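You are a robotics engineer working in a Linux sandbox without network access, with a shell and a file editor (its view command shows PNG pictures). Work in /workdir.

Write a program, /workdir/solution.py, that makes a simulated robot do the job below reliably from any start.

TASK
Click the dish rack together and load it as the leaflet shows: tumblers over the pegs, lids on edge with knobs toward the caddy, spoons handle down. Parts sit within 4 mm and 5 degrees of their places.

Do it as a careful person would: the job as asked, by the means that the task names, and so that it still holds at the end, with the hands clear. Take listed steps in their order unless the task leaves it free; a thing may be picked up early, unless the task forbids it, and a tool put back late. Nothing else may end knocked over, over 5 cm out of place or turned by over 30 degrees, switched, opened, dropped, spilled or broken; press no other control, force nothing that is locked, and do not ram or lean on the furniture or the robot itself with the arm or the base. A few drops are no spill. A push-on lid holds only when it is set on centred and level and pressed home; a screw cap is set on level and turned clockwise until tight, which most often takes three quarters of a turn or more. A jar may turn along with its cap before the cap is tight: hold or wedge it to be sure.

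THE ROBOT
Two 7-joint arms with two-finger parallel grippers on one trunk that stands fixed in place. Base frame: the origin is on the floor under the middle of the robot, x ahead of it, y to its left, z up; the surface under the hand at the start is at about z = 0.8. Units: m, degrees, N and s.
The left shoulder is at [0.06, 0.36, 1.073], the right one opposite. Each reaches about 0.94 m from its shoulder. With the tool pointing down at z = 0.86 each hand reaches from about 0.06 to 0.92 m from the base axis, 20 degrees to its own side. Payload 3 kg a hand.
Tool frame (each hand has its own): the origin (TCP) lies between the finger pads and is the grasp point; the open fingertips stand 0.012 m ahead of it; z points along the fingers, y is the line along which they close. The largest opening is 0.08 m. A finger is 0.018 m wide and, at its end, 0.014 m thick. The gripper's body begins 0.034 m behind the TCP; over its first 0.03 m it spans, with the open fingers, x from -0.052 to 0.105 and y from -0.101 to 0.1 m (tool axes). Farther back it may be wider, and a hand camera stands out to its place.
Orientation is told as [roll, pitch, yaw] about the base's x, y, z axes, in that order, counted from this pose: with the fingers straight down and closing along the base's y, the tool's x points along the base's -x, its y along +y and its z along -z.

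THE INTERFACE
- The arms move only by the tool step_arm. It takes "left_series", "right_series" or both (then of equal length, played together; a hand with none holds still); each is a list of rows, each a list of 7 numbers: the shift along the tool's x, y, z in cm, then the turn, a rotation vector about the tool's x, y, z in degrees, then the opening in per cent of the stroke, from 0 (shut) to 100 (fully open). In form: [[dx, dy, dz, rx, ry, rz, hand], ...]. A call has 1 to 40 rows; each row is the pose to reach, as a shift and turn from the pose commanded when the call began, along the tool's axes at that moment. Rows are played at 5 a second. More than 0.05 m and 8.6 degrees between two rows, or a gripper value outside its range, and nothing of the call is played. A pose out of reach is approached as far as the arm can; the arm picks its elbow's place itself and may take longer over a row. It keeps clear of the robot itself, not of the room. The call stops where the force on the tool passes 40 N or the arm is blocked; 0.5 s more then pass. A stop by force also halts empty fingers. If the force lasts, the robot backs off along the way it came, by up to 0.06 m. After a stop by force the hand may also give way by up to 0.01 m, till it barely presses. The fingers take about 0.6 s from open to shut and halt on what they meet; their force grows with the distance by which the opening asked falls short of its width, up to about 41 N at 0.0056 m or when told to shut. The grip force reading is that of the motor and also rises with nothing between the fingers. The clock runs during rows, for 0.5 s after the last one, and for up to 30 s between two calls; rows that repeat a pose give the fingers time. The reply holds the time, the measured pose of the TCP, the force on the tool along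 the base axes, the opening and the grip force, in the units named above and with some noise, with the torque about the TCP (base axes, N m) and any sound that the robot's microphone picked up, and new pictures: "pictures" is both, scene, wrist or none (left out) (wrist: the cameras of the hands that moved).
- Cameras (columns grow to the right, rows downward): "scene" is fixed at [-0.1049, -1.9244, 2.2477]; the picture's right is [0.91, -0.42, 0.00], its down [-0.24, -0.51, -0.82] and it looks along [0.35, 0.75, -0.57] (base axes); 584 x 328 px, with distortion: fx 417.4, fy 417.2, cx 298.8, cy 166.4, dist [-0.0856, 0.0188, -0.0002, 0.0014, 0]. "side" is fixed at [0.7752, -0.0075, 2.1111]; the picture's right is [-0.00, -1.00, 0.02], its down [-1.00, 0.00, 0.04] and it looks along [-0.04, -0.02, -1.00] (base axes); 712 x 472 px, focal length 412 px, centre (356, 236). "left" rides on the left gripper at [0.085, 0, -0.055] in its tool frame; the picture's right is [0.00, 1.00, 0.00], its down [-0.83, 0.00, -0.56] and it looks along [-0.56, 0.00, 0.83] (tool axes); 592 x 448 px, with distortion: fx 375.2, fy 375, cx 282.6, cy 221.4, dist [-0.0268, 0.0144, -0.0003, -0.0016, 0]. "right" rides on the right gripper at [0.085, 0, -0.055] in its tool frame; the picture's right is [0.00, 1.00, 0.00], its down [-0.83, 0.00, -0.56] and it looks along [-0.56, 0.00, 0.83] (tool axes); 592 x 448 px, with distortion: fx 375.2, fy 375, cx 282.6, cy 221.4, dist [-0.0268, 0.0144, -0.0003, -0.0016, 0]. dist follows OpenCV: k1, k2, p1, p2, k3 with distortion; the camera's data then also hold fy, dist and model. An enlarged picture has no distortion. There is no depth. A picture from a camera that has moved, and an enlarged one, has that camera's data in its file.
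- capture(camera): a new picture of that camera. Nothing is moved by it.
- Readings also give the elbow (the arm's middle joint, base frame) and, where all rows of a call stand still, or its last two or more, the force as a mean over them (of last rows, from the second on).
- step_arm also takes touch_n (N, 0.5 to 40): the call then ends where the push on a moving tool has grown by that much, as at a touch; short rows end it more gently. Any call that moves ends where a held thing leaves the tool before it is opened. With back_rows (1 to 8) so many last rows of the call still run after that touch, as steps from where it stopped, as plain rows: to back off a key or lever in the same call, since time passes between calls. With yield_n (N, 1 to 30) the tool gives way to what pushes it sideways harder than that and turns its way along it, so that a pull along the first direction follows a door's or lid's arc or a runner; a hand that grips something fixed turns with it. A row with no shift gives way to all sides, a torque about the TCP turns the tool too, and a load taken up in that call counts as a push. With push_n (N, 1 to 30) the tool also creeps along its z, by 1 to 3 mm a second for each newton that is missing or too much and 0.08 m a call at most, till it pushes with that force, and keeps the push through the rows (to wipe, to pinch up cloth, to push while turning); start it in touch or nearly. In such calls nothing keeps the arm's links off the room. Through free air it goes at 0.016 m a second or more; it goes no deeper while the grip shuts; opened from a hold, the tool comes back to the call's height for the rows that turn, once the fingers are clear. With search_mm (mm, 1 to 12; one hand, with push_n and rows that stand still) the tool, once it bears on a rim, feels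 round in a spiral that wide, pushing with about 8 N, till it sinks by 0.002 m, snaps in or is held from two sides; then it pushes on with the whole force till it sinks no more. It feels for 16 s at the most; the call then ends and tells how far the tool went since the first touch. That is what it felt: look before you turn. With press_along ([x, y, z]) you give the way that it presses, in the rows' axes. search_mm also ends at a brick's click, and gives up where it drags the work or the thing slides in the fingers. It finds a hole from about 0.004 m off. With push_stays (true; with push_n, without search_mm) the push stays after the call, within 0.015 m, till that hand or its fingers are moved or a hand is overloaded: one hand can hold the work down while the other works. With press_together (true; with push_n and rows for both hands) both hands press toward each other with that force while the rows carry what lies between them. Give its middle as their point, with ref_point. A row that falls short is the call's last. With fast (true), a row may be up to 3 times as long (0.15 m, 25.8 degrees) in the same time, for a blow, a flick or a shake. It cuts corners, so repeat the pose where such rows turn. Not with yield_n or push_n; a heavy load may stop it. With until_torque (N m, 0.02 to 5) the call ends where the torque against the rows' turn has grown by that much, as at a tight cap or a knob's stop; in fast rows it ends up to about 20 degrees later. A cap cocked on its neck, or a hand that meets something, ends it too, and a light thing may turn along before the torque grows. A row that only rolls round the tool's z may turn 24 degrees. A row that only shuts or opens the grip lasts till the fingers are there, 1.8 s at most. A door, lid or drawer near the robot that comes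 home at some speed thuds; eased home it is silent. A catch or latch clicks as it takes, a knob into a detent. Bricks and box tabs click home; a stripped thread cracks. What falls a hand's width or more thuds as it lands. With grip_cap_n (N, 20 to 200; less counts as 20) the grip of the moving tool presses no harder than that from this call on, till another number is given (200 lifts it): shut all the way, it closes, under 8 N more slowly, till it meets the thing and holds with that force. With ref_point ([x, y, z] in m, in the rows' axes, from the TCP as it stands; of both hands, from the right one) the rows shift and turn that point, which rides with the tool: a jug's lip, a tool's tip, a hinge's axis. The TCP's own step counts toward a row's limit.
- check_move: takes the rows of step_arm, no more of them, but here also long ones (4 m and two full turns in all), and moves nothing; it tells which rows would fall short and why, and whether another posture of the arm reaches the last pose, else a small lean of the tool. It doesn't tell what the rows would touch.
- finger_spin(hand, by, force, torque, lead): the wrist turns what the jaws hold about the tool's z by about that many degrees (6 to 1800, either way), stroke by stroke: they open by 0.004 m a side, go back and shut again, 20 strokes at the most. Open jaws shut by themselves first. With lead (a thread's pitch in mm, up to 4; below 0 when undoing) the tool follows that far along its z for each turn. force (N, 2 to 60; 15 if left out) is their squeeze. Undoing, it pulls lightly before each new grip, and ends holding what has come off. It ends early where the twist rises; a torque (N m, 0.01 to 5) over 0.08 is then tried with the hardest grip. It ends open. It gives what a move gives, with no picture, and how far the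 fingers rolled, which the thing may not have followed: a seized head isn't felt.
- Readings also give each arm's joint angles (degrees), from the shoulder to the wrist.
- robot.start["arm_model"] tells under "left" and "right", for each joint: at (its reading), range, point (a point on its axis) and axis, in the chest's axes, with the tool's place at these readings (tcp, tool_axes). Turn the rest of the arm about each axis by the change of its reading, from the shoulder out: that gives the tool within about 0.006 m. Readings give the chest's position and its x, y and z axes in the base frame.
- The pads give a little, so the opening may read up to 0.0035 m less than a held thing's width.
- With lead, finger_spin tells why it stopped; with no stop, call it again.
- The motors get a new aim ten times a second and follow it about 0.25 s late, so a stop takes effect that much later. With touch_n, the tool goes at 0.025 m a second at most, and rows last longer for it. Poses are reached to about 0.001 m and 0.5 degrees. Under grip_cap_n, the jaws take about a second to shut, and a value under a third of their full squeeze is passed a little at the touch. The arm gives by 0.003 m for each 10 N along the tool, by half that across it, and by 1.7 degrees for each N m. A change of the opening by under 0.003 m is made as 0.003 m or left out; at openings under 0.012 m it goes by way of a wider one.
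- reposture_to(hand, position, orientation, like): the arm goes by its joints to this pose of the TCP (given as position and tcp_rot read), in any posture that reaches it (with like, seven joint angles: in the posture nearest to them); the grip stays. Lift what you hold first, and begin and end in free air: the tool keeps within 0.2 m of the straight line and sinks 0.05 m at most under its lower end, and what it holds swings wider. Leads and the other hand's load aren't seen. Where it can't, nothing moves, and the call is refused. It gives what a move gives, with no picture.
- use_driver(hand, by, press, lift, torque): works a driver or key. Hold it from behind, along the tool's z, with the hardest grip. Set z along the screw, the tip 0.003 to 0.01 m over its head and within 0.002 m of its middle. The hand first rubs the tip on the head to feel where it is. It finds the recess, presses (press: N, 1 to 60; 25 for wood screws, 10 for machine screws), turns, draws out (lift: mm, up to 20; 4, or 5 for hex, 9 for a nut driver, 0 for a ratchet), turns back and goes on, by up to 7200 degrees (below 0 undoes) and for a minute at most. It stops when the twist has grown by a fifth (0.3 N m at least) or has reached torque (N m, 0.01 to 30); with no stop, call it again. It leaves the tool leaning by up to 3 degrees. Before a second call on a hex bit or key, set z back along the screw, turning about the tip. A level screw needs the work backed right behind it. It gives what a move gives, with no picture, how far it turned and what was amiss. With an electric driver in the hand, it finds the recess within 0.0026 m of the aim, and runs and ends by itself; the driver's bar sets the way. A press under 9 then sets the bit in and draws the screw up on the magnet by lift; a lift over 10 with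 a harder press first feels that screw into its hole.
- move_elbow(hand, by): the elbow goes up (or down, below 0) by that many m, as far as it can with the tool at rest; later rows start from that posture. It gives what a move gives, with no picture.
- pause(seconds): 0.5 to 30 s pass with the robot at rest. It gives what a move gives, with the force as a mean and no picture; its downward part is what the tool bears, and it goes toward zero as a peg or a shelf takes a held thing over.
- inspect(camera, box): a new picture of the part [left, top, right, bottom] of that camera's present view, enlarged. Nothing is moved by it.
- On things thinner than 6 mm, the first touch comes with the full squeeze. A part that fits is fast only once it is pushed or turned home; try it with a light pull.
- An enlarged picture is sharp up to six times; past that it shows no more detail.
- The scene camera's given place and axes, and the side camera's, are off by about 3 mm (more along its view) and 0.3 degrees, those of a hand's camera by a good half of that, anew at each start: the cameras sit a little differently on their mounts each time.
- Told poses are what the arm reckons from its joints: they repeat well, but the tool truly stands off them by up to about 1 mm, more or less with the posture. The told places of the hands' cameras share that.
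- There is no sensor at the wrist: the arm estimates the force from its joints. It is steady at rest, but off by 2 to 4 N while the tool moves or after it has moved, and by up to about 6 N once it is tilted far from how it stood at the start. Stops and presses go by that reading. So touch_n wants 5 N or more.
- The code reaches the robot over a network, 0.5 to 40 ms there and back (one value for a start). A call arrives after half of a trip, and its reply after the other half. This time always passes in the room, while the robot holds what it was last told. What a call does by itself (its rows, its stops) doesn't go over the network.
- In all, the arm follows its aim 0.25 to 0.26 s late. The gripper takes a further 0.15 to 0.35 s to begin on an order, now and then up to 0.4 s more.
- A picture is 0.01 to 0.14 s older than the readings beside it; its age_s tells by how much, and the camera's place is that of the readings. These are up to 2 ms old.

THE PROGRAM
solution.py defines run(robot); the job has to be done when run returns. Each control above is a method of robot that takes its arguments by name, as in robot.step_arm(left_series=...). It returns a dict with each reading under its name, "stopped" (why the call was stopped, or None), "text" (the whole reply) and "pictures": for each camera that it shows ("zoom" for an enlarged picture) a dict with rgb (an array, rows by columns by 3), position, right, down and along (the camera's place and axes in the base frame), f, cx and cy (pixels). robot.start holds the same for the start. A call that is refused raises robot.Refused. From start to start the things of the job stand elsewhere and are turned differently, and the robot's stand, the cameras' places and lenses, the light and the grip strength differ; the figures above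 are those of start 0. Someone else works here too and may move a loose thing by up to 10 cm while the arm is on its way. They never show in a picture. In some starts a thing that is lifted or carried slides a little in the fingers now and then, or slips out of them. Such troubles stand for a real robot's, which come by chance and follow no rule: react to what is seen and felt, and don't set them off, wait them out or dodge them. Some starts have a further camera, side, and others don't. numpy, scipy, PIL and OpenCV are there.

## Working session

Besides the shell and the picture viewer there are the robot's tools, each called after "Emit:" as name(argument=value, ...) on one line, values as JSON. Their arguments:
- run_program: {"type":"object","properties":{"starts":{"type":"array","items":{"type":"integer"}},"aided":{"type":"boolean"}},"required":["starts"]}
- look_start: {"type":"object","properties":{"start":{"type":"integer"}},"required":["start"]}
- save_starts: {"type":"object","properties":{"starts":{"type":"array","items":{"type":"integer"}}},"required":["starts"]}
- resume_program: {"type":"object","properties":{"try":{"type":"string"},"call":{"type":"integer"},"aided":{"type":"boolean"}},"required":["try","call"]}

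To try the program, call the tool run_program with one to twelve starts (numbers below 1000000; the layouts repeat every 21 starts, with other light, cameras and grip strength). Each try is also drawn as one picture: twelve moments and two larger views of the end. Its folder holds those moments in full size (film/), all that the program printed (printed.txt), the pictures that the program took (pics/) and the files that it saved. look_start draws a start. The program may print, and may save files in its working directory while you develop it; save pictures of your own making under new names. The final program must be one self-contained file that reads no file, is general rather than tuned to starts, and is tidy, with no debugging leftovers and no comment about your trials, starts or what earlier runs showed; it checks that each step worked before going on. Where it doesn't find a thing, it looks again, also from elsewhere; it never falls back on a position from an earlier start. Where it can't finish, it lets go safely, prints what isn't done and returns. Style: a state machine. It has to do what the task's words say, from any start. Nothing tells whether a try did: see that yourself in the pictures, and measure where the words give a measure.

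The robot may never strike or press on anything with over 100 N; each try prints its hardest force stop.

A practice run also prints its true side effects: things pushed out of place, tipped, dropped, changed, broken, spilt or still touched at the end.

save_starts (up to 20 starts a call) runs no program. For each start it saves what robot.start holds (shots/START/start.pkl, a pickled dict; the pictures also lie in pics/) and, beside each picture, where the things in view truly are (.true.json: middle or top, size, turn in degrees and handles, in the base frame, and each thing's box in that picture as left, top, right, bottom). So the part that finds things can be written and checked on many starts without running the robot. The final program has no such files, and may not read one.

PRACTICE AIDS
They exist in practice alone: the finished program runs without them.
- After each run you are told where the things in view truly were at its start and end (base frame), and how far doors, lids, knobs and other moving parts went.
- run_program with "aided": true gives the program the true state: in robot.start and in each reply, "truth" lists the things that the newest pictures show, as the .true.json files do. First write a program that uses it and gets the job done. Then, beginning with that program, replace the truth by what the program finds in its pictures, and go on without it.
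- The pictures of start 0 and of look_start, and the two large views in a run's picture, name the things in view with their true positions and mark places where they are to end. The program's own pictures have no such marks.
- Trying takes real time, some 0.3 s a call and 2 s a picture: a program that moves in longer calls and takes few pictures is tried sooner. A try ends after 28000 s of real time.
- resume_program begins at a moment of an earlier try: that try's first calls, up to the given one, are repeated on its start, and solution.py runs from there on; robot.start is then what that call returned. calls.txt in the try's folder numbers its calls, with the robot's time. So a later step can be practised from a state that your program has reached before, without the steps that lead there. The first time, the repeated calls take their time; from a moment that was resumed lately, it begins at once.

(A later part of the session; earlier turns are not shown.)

Emit:
run_program(starts=[390,391,392,393,394,395,396,397,398,399,400,401], aided=false)

```text
start 390: the program ran to its end; ended at 1065 s after 649 calls; force stops 0; side effects: none; picture: runs/068_start390/film.png
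truly, at the start (base frame, m): rack base middle [0.738, -0.05, 0.829], turned 180.0 degrees; small tumbler middle [0.47, -0.35, 0.844], turned -88.0 degrees; small tumbler middle [0.473, -0.455, 0.844], turned -88.0 degrees; small tumbler middle [0.476, -0.56, 0.844], turned -88.0 degrees; small tumbler middle [0.565, -0.347, 0.844], turned -88.0 degrees; small tumbler middle [0.568, -0.452, 0.844], turned -88.0 degrees; small tumbler middle [0.571, -0.557, 0.844], turned -88.0 degrees; rack basket middle [0.907, 0.381, 0.837], turned -170.0 degrees; large washed lid middle [0.861, -0.354, 0.823], turned -88.0 degrees; large washed lid middle [0.866, -0.539, 0.823], turned -88.0 degrees; small washed lid middle [0.691, -0.364, 0.823], turned -88.0 degrees; small washed lid middle [0.699, -0.605, 0.823], turned 93.0 degrees; spoon caddy middle [0.55, 0.454, 0.842], turned -19.0 degrees; red-handled spoon middle [0.519, 0.115, 0.805], turned 99.0 degrees; red-handled spoon middle [0.52, 0.026, 0.805], turned 84.0 degrees; red-handled spoon middle [0.496, -0.057, 0.805], turned 92.0 degrees
truly, at the end (base frame, m): rack base middle [0.761, -0.049, 0.829], turned 176.0 degrees; small tumbler middle [0.809, -0.053, 0.854], turned -31.0 degrees; small tumbler middle [0.72, 0.053, 0.854], turned -107.0 degrees; small tumbler middle [0.705, -0.145, 0.854], turned 11.0 degrees; small tumbler middle [0.815, 0.048, 0.854], turned -168.0 degrees; small tumbler middle [0.802, -0.152, 0.854], turned -19.0 degrees; small tumbler middle [0.712, -0.045, 0.854], turned -77.0 degrees; rack basket middle [0.761, -0.049, 0.979], turned 176.0 degrees; large washed lid middle [0.769, 0.075, 1.04], turned 176.0 degrees; large washed lid middle [0.765, 0.005, 1.04], turned 175.0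 degrees; small washed lid middle [0.76, -0.065, 1.022], turned 172.0 degrees; small washed lid middle [0.754, -0.134, 1.023], turned -10.0 degrees; spoon caddy middle [0.75, -0.205, 1.003], turned 176.0 degrees; red-handled spoon middle [0.668, -0.198, 1.045], turned 176.0 degrees; red-handled spoon middle [0.709, -0.201, 1.045], turned 176.0 degrees; red-handled spoon middle [0.748, -0.204, 1.045], turned 176.0 degrees
carry: the spoon has left the hand
The rack is clicked together and loaded.

start 391: the program ran to its end; ended at 1381 s after 831 calls; force stops 0; side effects: none; picture: runs/068_start391/film.png
truly, at the start (base frame, m): rack base middle [0.756, -0.013, 0.829], turned 6.0 degrees; small tumbler middle [0.453, -0.325, 0.844], turned -88.0 degrees; small tumbler middle [0.456, -0.43, 0.844], turned -88.0 degrees; small tumbler middle [0.46, -0.534, 0.844], turned -88.0 degrees; small tumbler middle [0.548, -0.322, 0.844], turned -88.0 degrees; small tumbler middle [0.551, -0.426, 0.844], turned -88.0 degrees; small tumbler middle [0.555, -0.531, 0.844], turned -88.0 degrees; rack basket middle [0.924, 0.425, 0.837], turned -44.0 degrees; large washed lid middle [0.843, -0.327, 0.823], turned -88.0 degrees; large washed lid middle [0.868, -0.584, 0.823], turned 180.0 degrees; small washed lid middle [0.673, -0.337, 0.823], turned -88.0 degrees; small washed lid middle [0.679, -0.502, 0.823], turned -88.0 degrees; spoon caddy middle [0.424, 0.364, 0.842], turned 93.0 degrees; red-handled spoon middle [0.522, 0.148, 0.805], turned 90.0 degrees; red-handled spoon middle [0.505, 0.091, 0.805], turned 83.0 degrees; red-handled spoon middle [0.495, 0.024, 0.805], turned 94.0 degrees
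truly, at the end (base frame, m): rack base middle [0.762, -0.021, 0.829], turned -4.0 degrees; small tumbler middle [0.81, -0.025, 0.854], turned -32.0 degrees; small tumbler middle [0.723, 0.083, 0.854], turned -3.0 degrees; small tumbler middle [0.705, -0.117, 0.854], turned 11.0 degrees; small tumbler middle [0.818, 0.076, 0.854], turned 12.0 degrees; small tumbler middle [0.805, -0.124, 0.854], turned -15.0 degrees; small tumbler middle [0.714, -0.018, 0.854], turned 13.0 degrees; rack basket middle [0.762, -0.022, 0.979], turned 175.0 degrees; large washed lid middle [0.772, 0.102, 1.04], turned 176.0 degrees; large washed lid middle [0.767, 0.032, 1.04], turned 177.0 degrees; small washed lid middle [0.761, -0.037, 1.023], turned 175.0 degrees; small washed lid middle [0.755, -0.107, 1.023], turned 171.0 degrees; spoon caddy middle [0.75, -0.178, 1.003], turned 175.0 degrees; red-handled spoon middle [0.669, -0.17, 1.045], turned 176.0 degrees; red-handled spoon middle [0.711, -0.174, 1.045], turned 176.0 degrees; red-handled spoon middle [0.79, -0.18, 1.045], turned 175.0 degrees
insert: the tumbler has left the hand
approach: the tumbler is no longer where it was
carry: the caddy has left the hand
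approach: the hand met something on its way to the spoon
The rack is clicked together and loaded.

start 392: the program ran to its end; ended at 1323 s after 852 calls; force stops 0; side effects: none; picture: runs/068_start392/film.png
truly, at the start (base frame, m): rack base middle [0.807, -0.172, 0.829], turned -7.0 degrees; small tumbler middle [0.468, -0.446, 0.844], turned -91.0 degrees; small tumbler middle [0.467, -0.551, 0.844], turned -91.0 degrees; small tumbler middle [0.465, -0.656, 0.844], turned -91.0 degrees; small tumbler middle [0.563, -0.447, 0.844], turned -91.0 degrees; small tumbler middle [0.562, -0.552, 0.844], turned -91.0 degrees; small tumbler middle [0.56, -0.657, 0.844], turned -91.0 degrees; rack basket middle [0.868, 0.288, 0.837], turned -166.0 degrees; large washed lid middle [0.85, -0.49, 0.823], turned -180.0 degrees; large washed lid middle [0.856, -0.706, 0.823], turned 178.0 degrees; small washed lid middle [0.689, -0.489, 0.823], turned 93.0 degrees; small washed lid middle [0.693, -0.753, 0.823], turned -96.0 degrees; spoon caddy middle [0.547, 0.389, 0.842], turned -179.0 degrees; red-handled spoon middle [0.488, -0.022, 0.805], turned 82.0 degrees; red-handled spoon middle [0.534, -0.089, 0.805], turned 87.0 degrees; red-handled spoon middle [0.553, -0.149, 0.805], turned 94.0 degrees
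truly, at the end (base frame, m): rack base middle [0.77, -0.119, 0.829], turned -4.0 degrees; small tumbler middle [0.818, -0.122, 0.854], turned 11.0 degrees; small tumbler middle [0.728, -0.016, 0.854], turned -79.0 degrees; small tumbler middle [0.716, -0.216, 0.854], turned 24.0 degrees; small tumbler middle [0.824, -0.022, 0.854], turned -155.0 degrees; small tumbler middle [0.811, -0.222, 0.854], turned -8.0 degrees; small tumbler middle [0.722, -0.116, 0.854], turned -65.0 degrees; rack basket middle [0.77, -0.12, 0.979], turned 176.0 degrees; large washed lid middle [0.778, 0.003, 1.04], turned 178.0 degrees; large washed lid middle [0.774, -0.066, 1.04], turned 177.0 degrees; small washed lid middle [0.77, -0.136, 1.022], turned -7.0 degrees; small washed lid middle [0.764, -0.206, 1.022], turned 165.0 degrees; spoon caddy middle [0.76, -0.276, 1.003], turned 176.0 degrees; red-handled spoon middle [0.68, -0.271, 1.045], turned 177.0 degrees; red-handled spoon middle [0.719, -0.274, 1.045], turned 177.0 degrees; red-handled spoon middle [0.8, -0.279, 1.045], turned 177.0 degrees
carry: the spoon has left the hand
grasp: the spoon has left the hand
Not done: lid 4 (in, but askew)

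start 393: the program ran to its end; ended at 1005 s after 622 calls; force stops 0; side effects: none; picture: runs/068_start393/film.png
truly, at the start (base frame, m): rack base middle [0.775, -0.187, 0.829], turned -3.0 degrees; small tumbler middle [0.456, -0.512, 0.844], turned -87.0 degrees; small tumbler middle [0.461, -0.617, 0.844], turned -87.0 degrees; small tumbler middle [0.467, -0.722, 0.844], turned -87.0 degrees; small tumbler middle [0.551, -0.507, 0.844], turned -87.0 degrees; small tumbler middle [0.556, -0.612, 0.844], turned -87.0 degrees; small tumbler middle [0.562, -0.716, 0.844], turned -87.0 degrees; rack basket middle [0.839, 0.212, 0.837], turned 66.0 degrees; large washed lid middle [0.846, -0.506, 0.823], turned -87.0 degrees; large washed lid middle [0.856, -0.69, 0.823], turned -87.0 degrees; small washed lid middle [0.676, -0.52, 0.823], turned -87.0 degrees; small washed lid middle [0.685, -0.759, 0.823], turned 116.0 degrees; spoon caddy middle [0.517, 0.322, 0.842], turned -88.0 degrees; red-handled spoon middle [0.497, -0.079, 0.805], turned 83.0 degrees; red-handled spoon middle [0.508, -0.149, 0.805], turned 87.0 degrees; red-handled spoon middle [0.512, -0.2, 0.805], turned 90.0 degrees
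truly, at the end (base frame, m): rack base middle [0.761, -0.141, 0.829], turned -4.0 degrees; small tumbler middle [0.809, -0.144, 0.854], turned 15.0 degrees; small tumbler middle [0.72, -0.038, 0.854], turned -78.0 degrees; small tumbler middle [0.706, -0.238, 0.854], turned -45.0 degrees; small tumbler middle [0.815, -0.044, 0.854], turned -153.0 degrees; small tumbler middle [0.801, -0.244, 0.854], turned -17.0 degrees; small tumbler middle [0.713, -0.138, 0.854], turned -63.0 degrees; rack basket middle [0.762, -0.142, 0.979], turned 176.0 degrees; large washed lid middle [0.771, -0.018, 1.04], turned 176.0 degrees; large washed lid middle [0.765, -0.088, 1.04], turned 175.0 degrees; small washed lid middle [0.761, -0.157, 1.023], turned 176.0 degrees; small washed lid middle [0.756, -0.227, 1.023], turned -178.0 degrees; spoon caddy middle [0.753, -0.298, 1.003], turned 176.0 degrees; red-handled spoon middle [0.675, -0.293, 1.045], turned 176.0 degrees; red-handled spoon middle [0.713, -0.295, 1.045], turned 177.0 degrees; red-handled spoon middle [0.792, -0.3, 1.045], turned 177.0 degrees
The rack is clicked together and loaded.

start 394: the program ran to its end; ended at 1080 s after 646 calls; force stops 0; side effects: none; picture: runs/068_start394/film.png
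truly, at the start (base frame, m): rack base middle [0.757, -0.117, 0.829], turned -177.0 degrees; small tumbler middle [0.462, -0.404, 0.844], turned -90.0 degrees; small tumbler middle [0.462, -0.509, 0.844], turned -90.0 degrees; small tumbler middle [0.463, -0.614, 0.844], turned -90.0 degrees; small tumbler middle [0.557, -0.404, 0.844], turned -90.0 degrees; small tumbler middle [0.557, -0.509, 0.844], turned -90.0 degrees; small tumbler middle [0.558, -0.614, 0.844], turned -90.0 degrees; rack basket middle [0.905, 0.289, 0.837], turned -4.0 degrees; large washed lid middle [0.852, -0.416, 0.823], turned -90.0 degrees; large washed lid middle [0.853, -0.601, 0.823], turned -90.0 degrees; small washed lid middle [0.682, -0.423, 0.823], turned -90.0 degrees; small washed lid middle [0.683, -0.588, 0.823], turned -90.0 degrees; spoon caddy middle [0.667, 0.406, 0.842], turned -75.0 degrees; red-handled spoon middle [0.492, 0.055, 0.805], turned 88.0 degrees; red-handled spoon middle [0.483, -0.016, 0.805], turned 90.0 degrees; red-handled spoon middle [0.536, -0.071, 0.805], turned 85.0 degrees
truly, at the end (base frame, m): rack base middle [0.761, -0.1, 0.829], turned 176.0 degrees; small tumbler middle [0.809, -0.103, 0.854], turned 12.0 degrees; small tumbler middle [0.721, 0.004, 0.854], turned -81.0 degrees; small tumbler middle [0.705, -0.197, 0.854], turned 27.0 degrees; small tumbler middle [0.816, -0.003, 0.854], turned -154.0 degrees; small tumbler middle [0.802, -0.203, 0.854], turned -17.0 degrees; small tumbler middle [0.714, -0.097, 0.854], turned -77.0 degrees; rack basket middle [0.761, -0.101, 0.979], turned 176.0 degrees; large washed lid middle [0.77, 0.023, 1.04], turned 176.0 degrees; large washed lid middle [0.765, -0.047, 1.04], turned 175.0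 degrees; small washed lid middle [0.76, -0.116, 1.023], turned 175.0 degrees; small washed lid middle [0.755, -0.186, 1.023], turned 175.0 degrees; spoon caddy middle [0.751, -0.257, 1.003], turned 176.0 degrees; red-handled spoon middle [0.671, -0.25, 1.045], turned 176.0 degrees; red-handled spoon middle [0.711, -0.253, 1.045], turned 176.0 degrees; red-handled spoon middle [0.752, -0.255, 1.045], turned 177.0 degrees
The rack is clicked together and loaded.

start 395: the program ran to its end; ended at 1302 s after 759 calls; force stops 0; side effects: none; picture: runs/068_start395/film.png
truly, at the start (base frame, m): rack base middle [0.731, -0.092, 0.829], turned 178.0 degrees; small tumbler middle [0.47, -0.387, 0.844], turned -93.0 degrees; small tumbler middle [0.465, -0.492, 0.844], turned -93.0 degrees; small tumbler middle [0.46, -0.597, 0.844], turned -93.0 degrees; small tumbler middle [0.564, -0.392, 0.844], turned -93.0 degrees; small tumbler middle [0.56, -0.496, 0.844], turned -93.0 degrees; small tumbler middle [0.555, -0.601, 0.844], turned -93.0 degrees; rack basket middle [0.869, 0.246, 0.837], turned -96.0 degrees; large washed lid middle [0.858, -0.42, 0.823], turned -93.0 degrees; large washed lid middle [0.85, -0.605, 0.823], turned -93.0 degrees; small washed lid middle [0.688, -0.417, 0.823], turned -93.0 degrees; small washed lid middle [0.681, -0.582, 0.823], turned -93.0 degrees; spoon caddy middle [0.561, 0.446, 0.842], turned -138.0 degrees; red-handled spoon middle [0.49, 0.03, 0.805], turned 78.0 degrees; red-handled spoon middle [0.511, -0.048, 0.805], turned 90.0 degrees; red-handled spoon middle [0.501, -0.104, 0.805], turned 85.0 degrees
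truly, at the end (base frame, m): rack base middle [0.76, -0.1, 0.829], turned 176.0 degrees; small tumbler middle [0.807, -0.103, 0.854], turned -6.0 degrees; small tumbler middle [0.719, 0.003, 0.854], turned -118.0 degrees; small tumbler middle [0.705, -0.196, 0.854], turned 24.0 degrees; small tumbler middle [0.816, -0.003, 0.854], turned -157.0 degrees; small tumbler middle [0.801, -0.203, 0.854], turned -7.0 degrees; small tumbler middle [0.712, -0.097, 0.854], turned -81.0 degrees; rack basket middle [0.76, -0.101, 0.979], turned 176.0 degrees; large washed lid middle [0.769, 0.023, 1.04], turned 176.0 degrees; large washed lid middle [0.764, -0.047, 1.04], turned 175.0 degrees; small washed lid middle [0.759, -0.116, 1.023], turned 174.0 degrees; small washed lid middle [0.755, -0.186, 1.023], turned 173.0 degrees; spoon caddy middle [0.75, -0.257, 1.003], turned 176.0 degrees; red-handled spoon middle [0.67, -0.251, 1.045], turned 177.0 degrees; red-handled spoon middle [0.709, -0.254, 1.045], turned 176.0 degrees; red-handled spoon middle [0.75, -0.256, 1.045], turned 176.0 degrees
The rack is clicked together and loaded.

start 396: the program ran to its end; ended at 1132 s after 687 calls; force stops 0; side effects: none; picture: runs/068_start396/film.png
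truly, at the start (base frame, m): rack base middle [0.803, -0.114, 0.829], turned 6.0 degrees; small tumbler middle [0.464, -0.415, 0.844], turned -89.0 degrees; small tumbler middle [0.466, -0.52, 0.844], turned -89.0 degrees; small tumbler middle [0.468, -0.625, 0.844], turned -89.0 degrees; small tumbler middle [0.559, -0.413, 0.844], turned -89.0 degrees; small tumbler middle [0.561, -0.517, 0.844], turned -89.0 degrees; small tumbler middle [0.563, -0.622, 0.844], turned -89.0 degrees; rack basket middle [0.888, 0.322, 0.837], turned 28.0 degrees; large washed lid middle [0.854, -0.421, 0.823], turned -89.0 degrees; large washed lid middle [0.865, -0.691, 0.823], turned -168.0 degrees; small washed lid middle [0.684, -0.43, 0.823], turned -89.0 degrees; small washed lid middle [0.691, -0.628, 0.823], turned 4.0 degrees; spoon caddy middle [0.534, 0.403, 0.842], turned -12.0 degrees; red-handled spoon middle [0.516, 0.027, 0.805], turned 80.0 degrees; red-handled spoon middle [0.564, -0.043, 0.805], turned 91.0 degrees; red-handled spoon middle [0.522, -0.108, 0.805], turned 88.0 degrees
truly, at the end (base frame, m): rack base middle [0.77, -0.1, 0.829], turned -5.0 degrees; small tumbler middle [0.818, -0.104, 0.854], turned 10.0 degrees; small tumbler middle [0.732, 0.002, 0.854], turned -80.0 degrees; small tumbler middle [0.714, -0.197, 0.854], turned 10.0 degrees; small tumbler middle [0.827, -0.004, 0.854], turned -154.0 degrees; small tumbler middle [0.809, -0.204, 0.854], turned -19.0 degrees; small tumbler middle [0.721, -0.097, 0.854], turned -80.0 degrees; rack basket middle [0.77, -0.1, 0.979], turned 175.0 degrees; large washed lid middle [0.781, 0.024, 1.04], turned 175.0 degrees; large washed lid middle [0.775, -0.045, 1.04], turned 176.0 degrees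; small washed lid middle [0.769, -0.115, 1.022], turned 172.0 degrees; small washed lid middle [0.763, -0.184, 1.023], turned -5.0 degrees; spoon caddy middle [0.757, -0.255, 1.003], turned 175.0 degrees; red-handled spoon middle [0.678, -0.248, 1.045], turned 176.0 degrees; red-handled spoon middle [0.719, -0.25, 1.045], turned 175.0 degrees; red-handled spoon middle [0.758, -0.254, 1.045], turned 176.0 degrees
approach: the tumbler is no longer where it was
The rack is clicked together and loaded.

start 397: the program ran to its end; ended at 955 s after 615 calls; force stops 0; side effects: none; picture: runs/068_start397/film.png
truly, at the start (base frame, m): rack base middle [0.797, -0.067, 0.829], turned 178.0 degrees; small tumbler middle [0.499, -0.357, 0.844], turned -90.0 degrees; small tumbler middle [0.499, -0.462, 0.844], turned -90.0 degrees; small tumbler middle [0.499, -0.567, 0.844], turned -90.0 degrees; small tumbler middle [0.594, -0.357, 0.844], turned -90.0 degrees; small tumbler middle [0.594, -0.462, 0.844], turned -90.0 degrees; small tumbler middle [0.594, -0.567, 0.844], turned -90.0 degrees; rack basket middle [0.864, 0.33, 0.837], turned 178.0 degrees; large washed lid middle [0.889, -0.373, 0.823], turned -90.0 degrees; large washed lid middle [0.889, -0.558, 0.823], turned -90.0 degrees; small washed lid middle [0.719, -0.378, 0.823], turned -90.0 degrees; small washed lid middle [0.719, -0.543, 0.823], turned -90.0 degrees; spoon caddy middle [0.584, 0.486, 0.842], turned -175.0 degrees; red-handled spoon middle [0.555, 0.074, 0.805], turned 94.0 degrees; red-handled spoon middle [0.565, 0.013, 0.805], turned 91.0 degrees; red-handled spoon middle [0.58, -0.052, 0.805], turned 86.0 degrees
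truly, at the end (base frame, m): rack base middle [0.78, -0.07, 0.829], turned 176.0 degrees; small tumbler middle [0.827, -0.073, 0.854], turned -3.0 degrees; small tumbler middle [0.739, 0.035, 0.854], turned -80.0 degrees; small tumbler middle [0.725, -0.165, 0.854], turned 11.0 degrees; small tumbler middle [0.836, 0.026, 0.854], turned -168.0 degrees; small tumbler middle [0.821, -0.172, 0.854], turned -20.0 degrees; small tumbler middle [0.732, -0.065, 0.854], turned -35.0 degrees; rack basket middle [0.781, -0.071, 0.979], turned 176.0 degrees; large washed lid middle [0.79, 0.053, 1.04], turned 176.0 degrees; large washed lid middle [0.785, -0.017, 1.04], turned 175.0 degrees; small washed lid middle [0.78, -0.086, 1.023], turned 175.0 degrees; small washed lid middle [0.774, -0.155, 1.023], turned 174.0 degrees; spoon caddy middle [0.769, -0.226, 1.003], turned -5.0 degrees; red-handled spoon middle [0.691, -0.218, 1.045], turned 176.0 degrees; red-handled spoon middle [0.73, -0.222, 1.045], turned 175.0 degrees; red-handled spoon middle [0.77, -0.225, 1.045], turned 176.0 degrees
The rack is clicked together and loaded.

start 398: the program ran to its end; ended at 1230 s after 771 calls; force stops 0; side effects: none; picture: runs/068_start398/film.png
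truly, at the start (base frame, m): rack base middle [0.781, -0.106, 0.829], turned 176.0 degrees; small tumbler middle [0.473, -0.395, 0.844], turned -90.0 degrees; small tumbler middle [0.473, -0.5, 0.844], turned -90.0 degrees; small tumbler middle [0.473, -0.605, 0.844], turned -90.0 degrees; small tumbler middle [0.568, -0.395, 0.844], turned -90.0 degrees; small tumbler middle [0.568, -0.5, 0.844], turned -90.0 degrees; small tumbler middle [0.568, -0.605, 0.844], turned -90.0 degrees; rack basket middle [0.908, 0.324, 0.837], turned -129.0 degrees; large washed lid middle [0.863, -0.41, 0.823], turned -90.0 degrees; large washed lid middle [0.844, -0.681, 0.823], turned 86.0 degrees; small washed lid middle [0.693, -0.415, 0.823], turned -90.0 degrees; small washed lid middle [0.682, -0.595, 0.823], turned 175.0 degrees; spoon caddy middle [0.525, 0.457, 0.842], turned -51.0 degrees; red-handled spoon middle [0.537, 0.036, 0.805], turned 85.0 degrees; red-handled spoon middle [0.541, -0.034, 0.805], turned 84.0 degrees; red-handled spoon middle [0.519, -0.114, 0.805], turned 88.0 degrees
truly, at the end (base frame, m): rack base middle [0.76, -0.089, 0.829], turned 176.0 degrees; small tumbler middle [0.808, -0.092, 0.854], turned 10.0 degrees; small tumbler middle [0.718, 0.014, 0.854], turned -79.0 degrees; small tumbler middle [0.705, -0.187, 0.854], turned 28.0 degrees; small tumbler middle [0.814, 0.008, 0.854], turned -153.0 degrees; small tumbler middle [0.802, -0.192, 0.854], turned -18.0 degrees; small tumbler middle [0.712, -0.087, 0.854], turned -80.0 degrees; rack basket middle [0.761, -0.09, 0.979], turned 177.0 degrees; large washed lid middle [0.769, 0.034, 1.04], turned 177.0 degrees; large washed lid middle [0.765, -0.036, 1.04], turned -5.0 degrees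; small washed lid middle [0.76, -0.105, 1.023], turned 176.0 degrees; small washed lid middle [0.756, -0.175, 1.023], turned 177.0 degrees; spoon caddy middle [0.752, -0.245, 1.003], turned 177.0 degrees; red-handled spoon middle [0.711, -0.242, 1.045], turned 177.0 degrees; red-handled spoon middle [0.672, -0.239, 1.045], turned 177.0 degrees; red-handled spoon middle [0.752, -0.244, 1.045], turned 177.0 degrees
carry: the basket has left the hand
carry: the spoon has left the hand
choose: no arm can bring a spoon to its seat
The rack is clicked together and loaded.

start 399: the program ran to its end; ended at 1101 s after 730 calls; force stops 0; side effects: none; picture: runs/068_start399/film.png
truly, at the start (base frame, m): rack base middle [0.881, -0.001, 0.829], turned -80.0 degrees; small tumbler middle [0.469, -0.372, 0.844], turned -93.0 degrees; small tumbler middle [0.465, -0.477, 0.844], turned -93.0 degrees; small tumbler middle [0.46, -0.582, 0.844], turned -93.0 degrees; small tumbler middle [0.564, -0.376, 0.844], turned -93.0 degrees; small tumbler middle [0.56, -0.481, 0.844], turned -93.0 degrees; small tumbler middle [0.555, -0.586, 0.844], turned -93.0 degrees; rack basket middle [0.877, 0.356, 0.837], turned -93.0 degrees; large washed lid middle [0.858, -0.404, 0.823], turned -93.0 degrees; large washed lid middle [0.85, -0.589, 0.823], turned -93.0 degrees; small washed lid middle [0.691, -0.432, 0.823], turned -83.0 degrees; small washed lid middle [0.686, -0.594, 0.823], turned 11.0 degrees; spoon caddy middle [0.5, 0.463, 0.842], turned 51.0 degrees; red-handled spoon middle [0.528, 0.023, 0.805], turned 96.0 degrees; red-handled spoon middle [0.484, -0.047, 0.805], turned 91.0 degrees; red-handled spoon middle [0.545, -0.102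, 0.805], turned 94.0 degrees
truly, at the end (base frame, m): rack base middle [0.76, -0.011, 0.829], turned -4.0 degrees; small tumbler middle [0.808, -0.014, 0.854], turned -35.0 degrees; small tumbler middle [0.719, 0.093, 0.854], turned -80.0 degrees; small tumbler middle [0.706, -0.107, 0.854], turned 25.0 degrees; small tumbler middle [0.814, 0.085, 0.854], turned 9.0 degrees; small tumbler middle [0.801, -0.114, 0.854], turned -6.0 degrees; small tumbler middle [0.711, -0.007, 0.854], turned -35.0 degrees; rack basket middle [0.761, -0.012, 0.979], turned 176.0 degrees; large washed lid middle [0.769, 0.111, 1.04], turned 175.0 degrees; large washed lid middle [0.765, 0.042, 1.04], turned 175.0 degrees; small washed lid middle [0.76, -0.028, 1.023], turned 172.0 degrees; small washed lid middle [0.755, -0.097, 1.023], turned -4.0 degrees; spoon caddy middle [0.75, -0.168, 1.003], turned -4.0 degrees; red-handled spoon middle [0.711, -0.165, 1.045], turned -3.0 degrees; red-handled spoon middle [0.751, -0.167, 1.045], turned 176.0 degrees; red-handled spoon middle [0.83, -0.173, 1.045], turned 175.0 degrees
grasp: the small lid has left the hand
carry: the spoon has left the hand
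The rack is clicked together and loaded.

start 400: the program ran to its end; ended at 981 s after 605 calls; force stops 0; side effects: none; picture: runs/068_start400/film.png
truly, at the start (base frame, m): rack base middle [0.874, -0.021, 0.829], turned -97.0 degrees; small tumbler middle [0.469, -0.418, 0.844], turned -91.0 degrees; small tumbler middle [0.468, -0.523, 0.844], turned -91.0 degrees; small tumbler middle [0.467, -0.628, 0.844], turned -91.0 degrees; small tumbler middle [0.564, -0.419, 0.844], turned -91.0 degrees; small tumbler middle [0.563, -0.524, 0.844], turned -91.0 degrees; small tumbler middle [0.562, -0.629, 0.844], turned -91.0 degrees; rack basket middle [0.831, 0.325, 0.837], turned -174.0 degrees; large washed lid middle [0.859, -0.438, 0.823], turned -91.0 degrees; large washed lid middle [0.857, -0.623, 0.823], turned -91.0 degrees; small washed lid middle [0.692, -0.324, 0.822], turned 110.0 degrees; small washed lid middle [0.687, -0.606, 0.823], turned -91.0 degrees; spoon caddy middle [0.572, 0.456, 0.842], turned -94.0 degrees; red-handled spoon middle [0.518, 0.041, 0.805], turned 89.0 degrees; red-handled spoon middle [0.54, -0.039, 0.805], turned 82.0 degrees; red-handled spoon middle [0.5, -0.111, 0.805], turned 95.0 degrees
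truly, at the end (base frame, m): rack base middle [0.76, -0.07, 0.829], turned 176.0 degrees; small tumbler middle [0.808, -0.073, 0.854], turned 10.0 degrees; small tumbler middle [0.72, 0.034, 0.854], turned -80.0 degrees; small tumbler middle [0.705, -0.166, 0.854], turned 17.0 degrees; small tumbler middle [0.815, 0.028, 0.854], turned -171.0 degrees; small tumbler middle [0.801, -0.172, 0.854], turned -5.0 degrees; small tumbler middle [0.713, -0.066, 0.854], turned -81.0 degrees; rack basket middle [0.761, -0.071, 0.979], turned 176.0 degrees; large washed lid middle [0.769, 0.053, 1.04], turned 176.0 degrees; large washed lid middle [0.764, -0.017, 1.04], turned 175.0 degrees; small washed lid middle [0.76, -0.085, 1.023], turned -3.0 degrees; small washed lid middle [0.755, -0.155, 1.023], turned 172.0 degrees; spoon caddy middle [0.751, -0.226, 1.003], turned 176.0 degrees; red-handled spoon middle [0.671, -0.22, 1.045], turned 176.0 degrees; red-handled spoon middle [0.71, -0.222, 1.045], turned 177.0 degrees; red-handled spoon middle [0.751, -0.226, 1.045], turned 177.0 degrees
The rack is clicked together and loaded.

start 401: the program ran to its end; ended at 1276 s after 786 calls; force stops 0; side effects: none; picture: runs/068_start401/film.png
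truly, at the start (base frame, m): rack base middle [0.745, -0.072, 0.829], turned 171.0 degrees; small tumbler middle [0.46, -0.369, 0.844], turned -91.0 degrees; small tumbler middle [0.458, -0.474, 0.844], turned -91.0 degrees; small tumbler middle [0.456, -0.579, 0.844], turned -91.0 degrees; small tumbler middle [0.555, -0.371, 0.844], turned -91.0 degrees; small tumbler middle [0.553, -0.476, 0.844], turned -91.0 degrees; small tumbler middle [0.551, -0.581, 0.844], turned -91.0 degrees; rack basket middle [0.904, 0.353, 0.837], turned -160.0 degrees; large washed lid middle [0.849, -0.391, 0.823], turned -91.0 degrees; large washed lid middle [0.846, -0.576, 0.823], turned -91.0 degrees; small washed lid middle [0.679, -0.393, 0.823], turned -91.0 degrees; small washed lid middle [0.684, -0.633, 0.823], turned 10.0 degrees; spoon caddy middle [0.606, 0.473, 0.842], turned 0.0 degrees; red-handled spoon middle [0.486, 0.096, 0.805], turned 83.0 degrees; red-handled spoon middle [0.512, 0.024, 0.805], turned 95.0 degrees; red-handled spoon middle [0.512, -0.044, 0.805], turned 89.0 degrees
truly, at the end (base frame, m): rack base middle [0.761, -0.079, 0.829], turned 176.0 degrees; small tumbler middle [0.808, -0.082, 0.854], turned 10.0 degrees; small tumbler middle [0.721, 0.024, 0.854], turned -94.0 degrees; small tumbler middle [0.706, -0.177, 0.854], turned 25.0 degrees; small tumbler middle [0.815, 0.017, 0.854], turned -170.0 degrees; small tumbler middle [0.803, -0.182, 0.854], turned -20.0 degrees; small tumbler middle [0.713, -0.077, 0.854], turned -78.0 degrees; rack basket middle [0.762, -0.08, 0.979], turned 176.0 degrees; large washed lid middle [0.771, 0.044, 1.04], turned 177.0 degrees; large washed lid middle [0.766, -0.027, 1.039], turned 175.0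 degrees; small washed lid middle [0.761, -0.095, 1.023], turned 175.0 degrees; small washed lid middle [0.756, -0.165, 1.023], turned -4.0 degrees; spoon caddy middle [0.752, -0.237, 1.003], turned -4.0 degrees; red-handled spoon middle [0.673, -0.231, 1.045], turned 177.0 degrees; red-handled spoon middle [0.713, -0.233, 1.045], turned 176.0 degrees; red-handled spoon middle [0.753, -0.236, 1.045], turned 176.0 degrees
approach: the tumbler is no longer where it was
align: the small lid has slid too far in the fingers
The rack is clicked together and loaded.
```

```bash
cd /workdir && cat dev/ends.py && python dev/ends.py 068 && ls runs/068_start392 runs/068_start392/film && ls runs/068_start392/pics | tail -40 && cat runs/068_start392/printed.txt
```

```text
import sys, cv2, glob, os, numpy as np
ims=[]
for run in sorted(glob.glob(f'/workdir/runs/{sys.argv[1]}_start*')):
    names=sorted((os.path.basename(p) for p in glob.glob(run+'/pics/*_left.png')),key=lambda n:int(n.split('_')[0]))
    im=cv2.imread(run+'/pics/'+names[-1]); im=np.uint8(255*(im/255.)**0.75); cv2.putText(im,run.split('start')[1],(5,24),0,0.9,(0,255,255),2); ims.append(im)
while len(ims)%3: ims.append(np.zeros_like(ims[0]))
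cv2.imwrite('/workdir/v/c.png',np.vstack([np.hstack(ims[k:k+3]) for k in range(0,len(ims),3)]))
runs/068_start392:
calls.txt
film
film.png
pics
printed.txt
solution.py

runs/068_start392/film:
00_0s.png
01_36s.png
02_103s.png
03_148s.png
04_207s.png
05_290s.png
06_452s.png
07_622s.png
08_811s.png
09_952s.png
10_1140s.png
11_1323s.png
844_right.json
844_right.png
846_right.json
846_right.png
849_right.json
849_right.png
851_right.json
851_right.png
854_right.json
854_right.png
856_right.json
856_right.png
859_right.json
859_right.png
861_right.json
861_right.png
866_right.json
866_right.png
868_right.json
868_right.png
881_right.json
881_right.png
882_left.json
882_left.png
884_right.json
884_right.png
885_left.json
885_left.png
891_right.json
891_right.png
892_left.json
892_left.png
898_left.json
898_left.png
900_left.json
900_left.png
904_right.json
904_right.png
906_right.json
906_right.png
carry: the spoon has left the hand
grasp: the spoon has left the hand
Not done: lid 4 (in, but askew)
```

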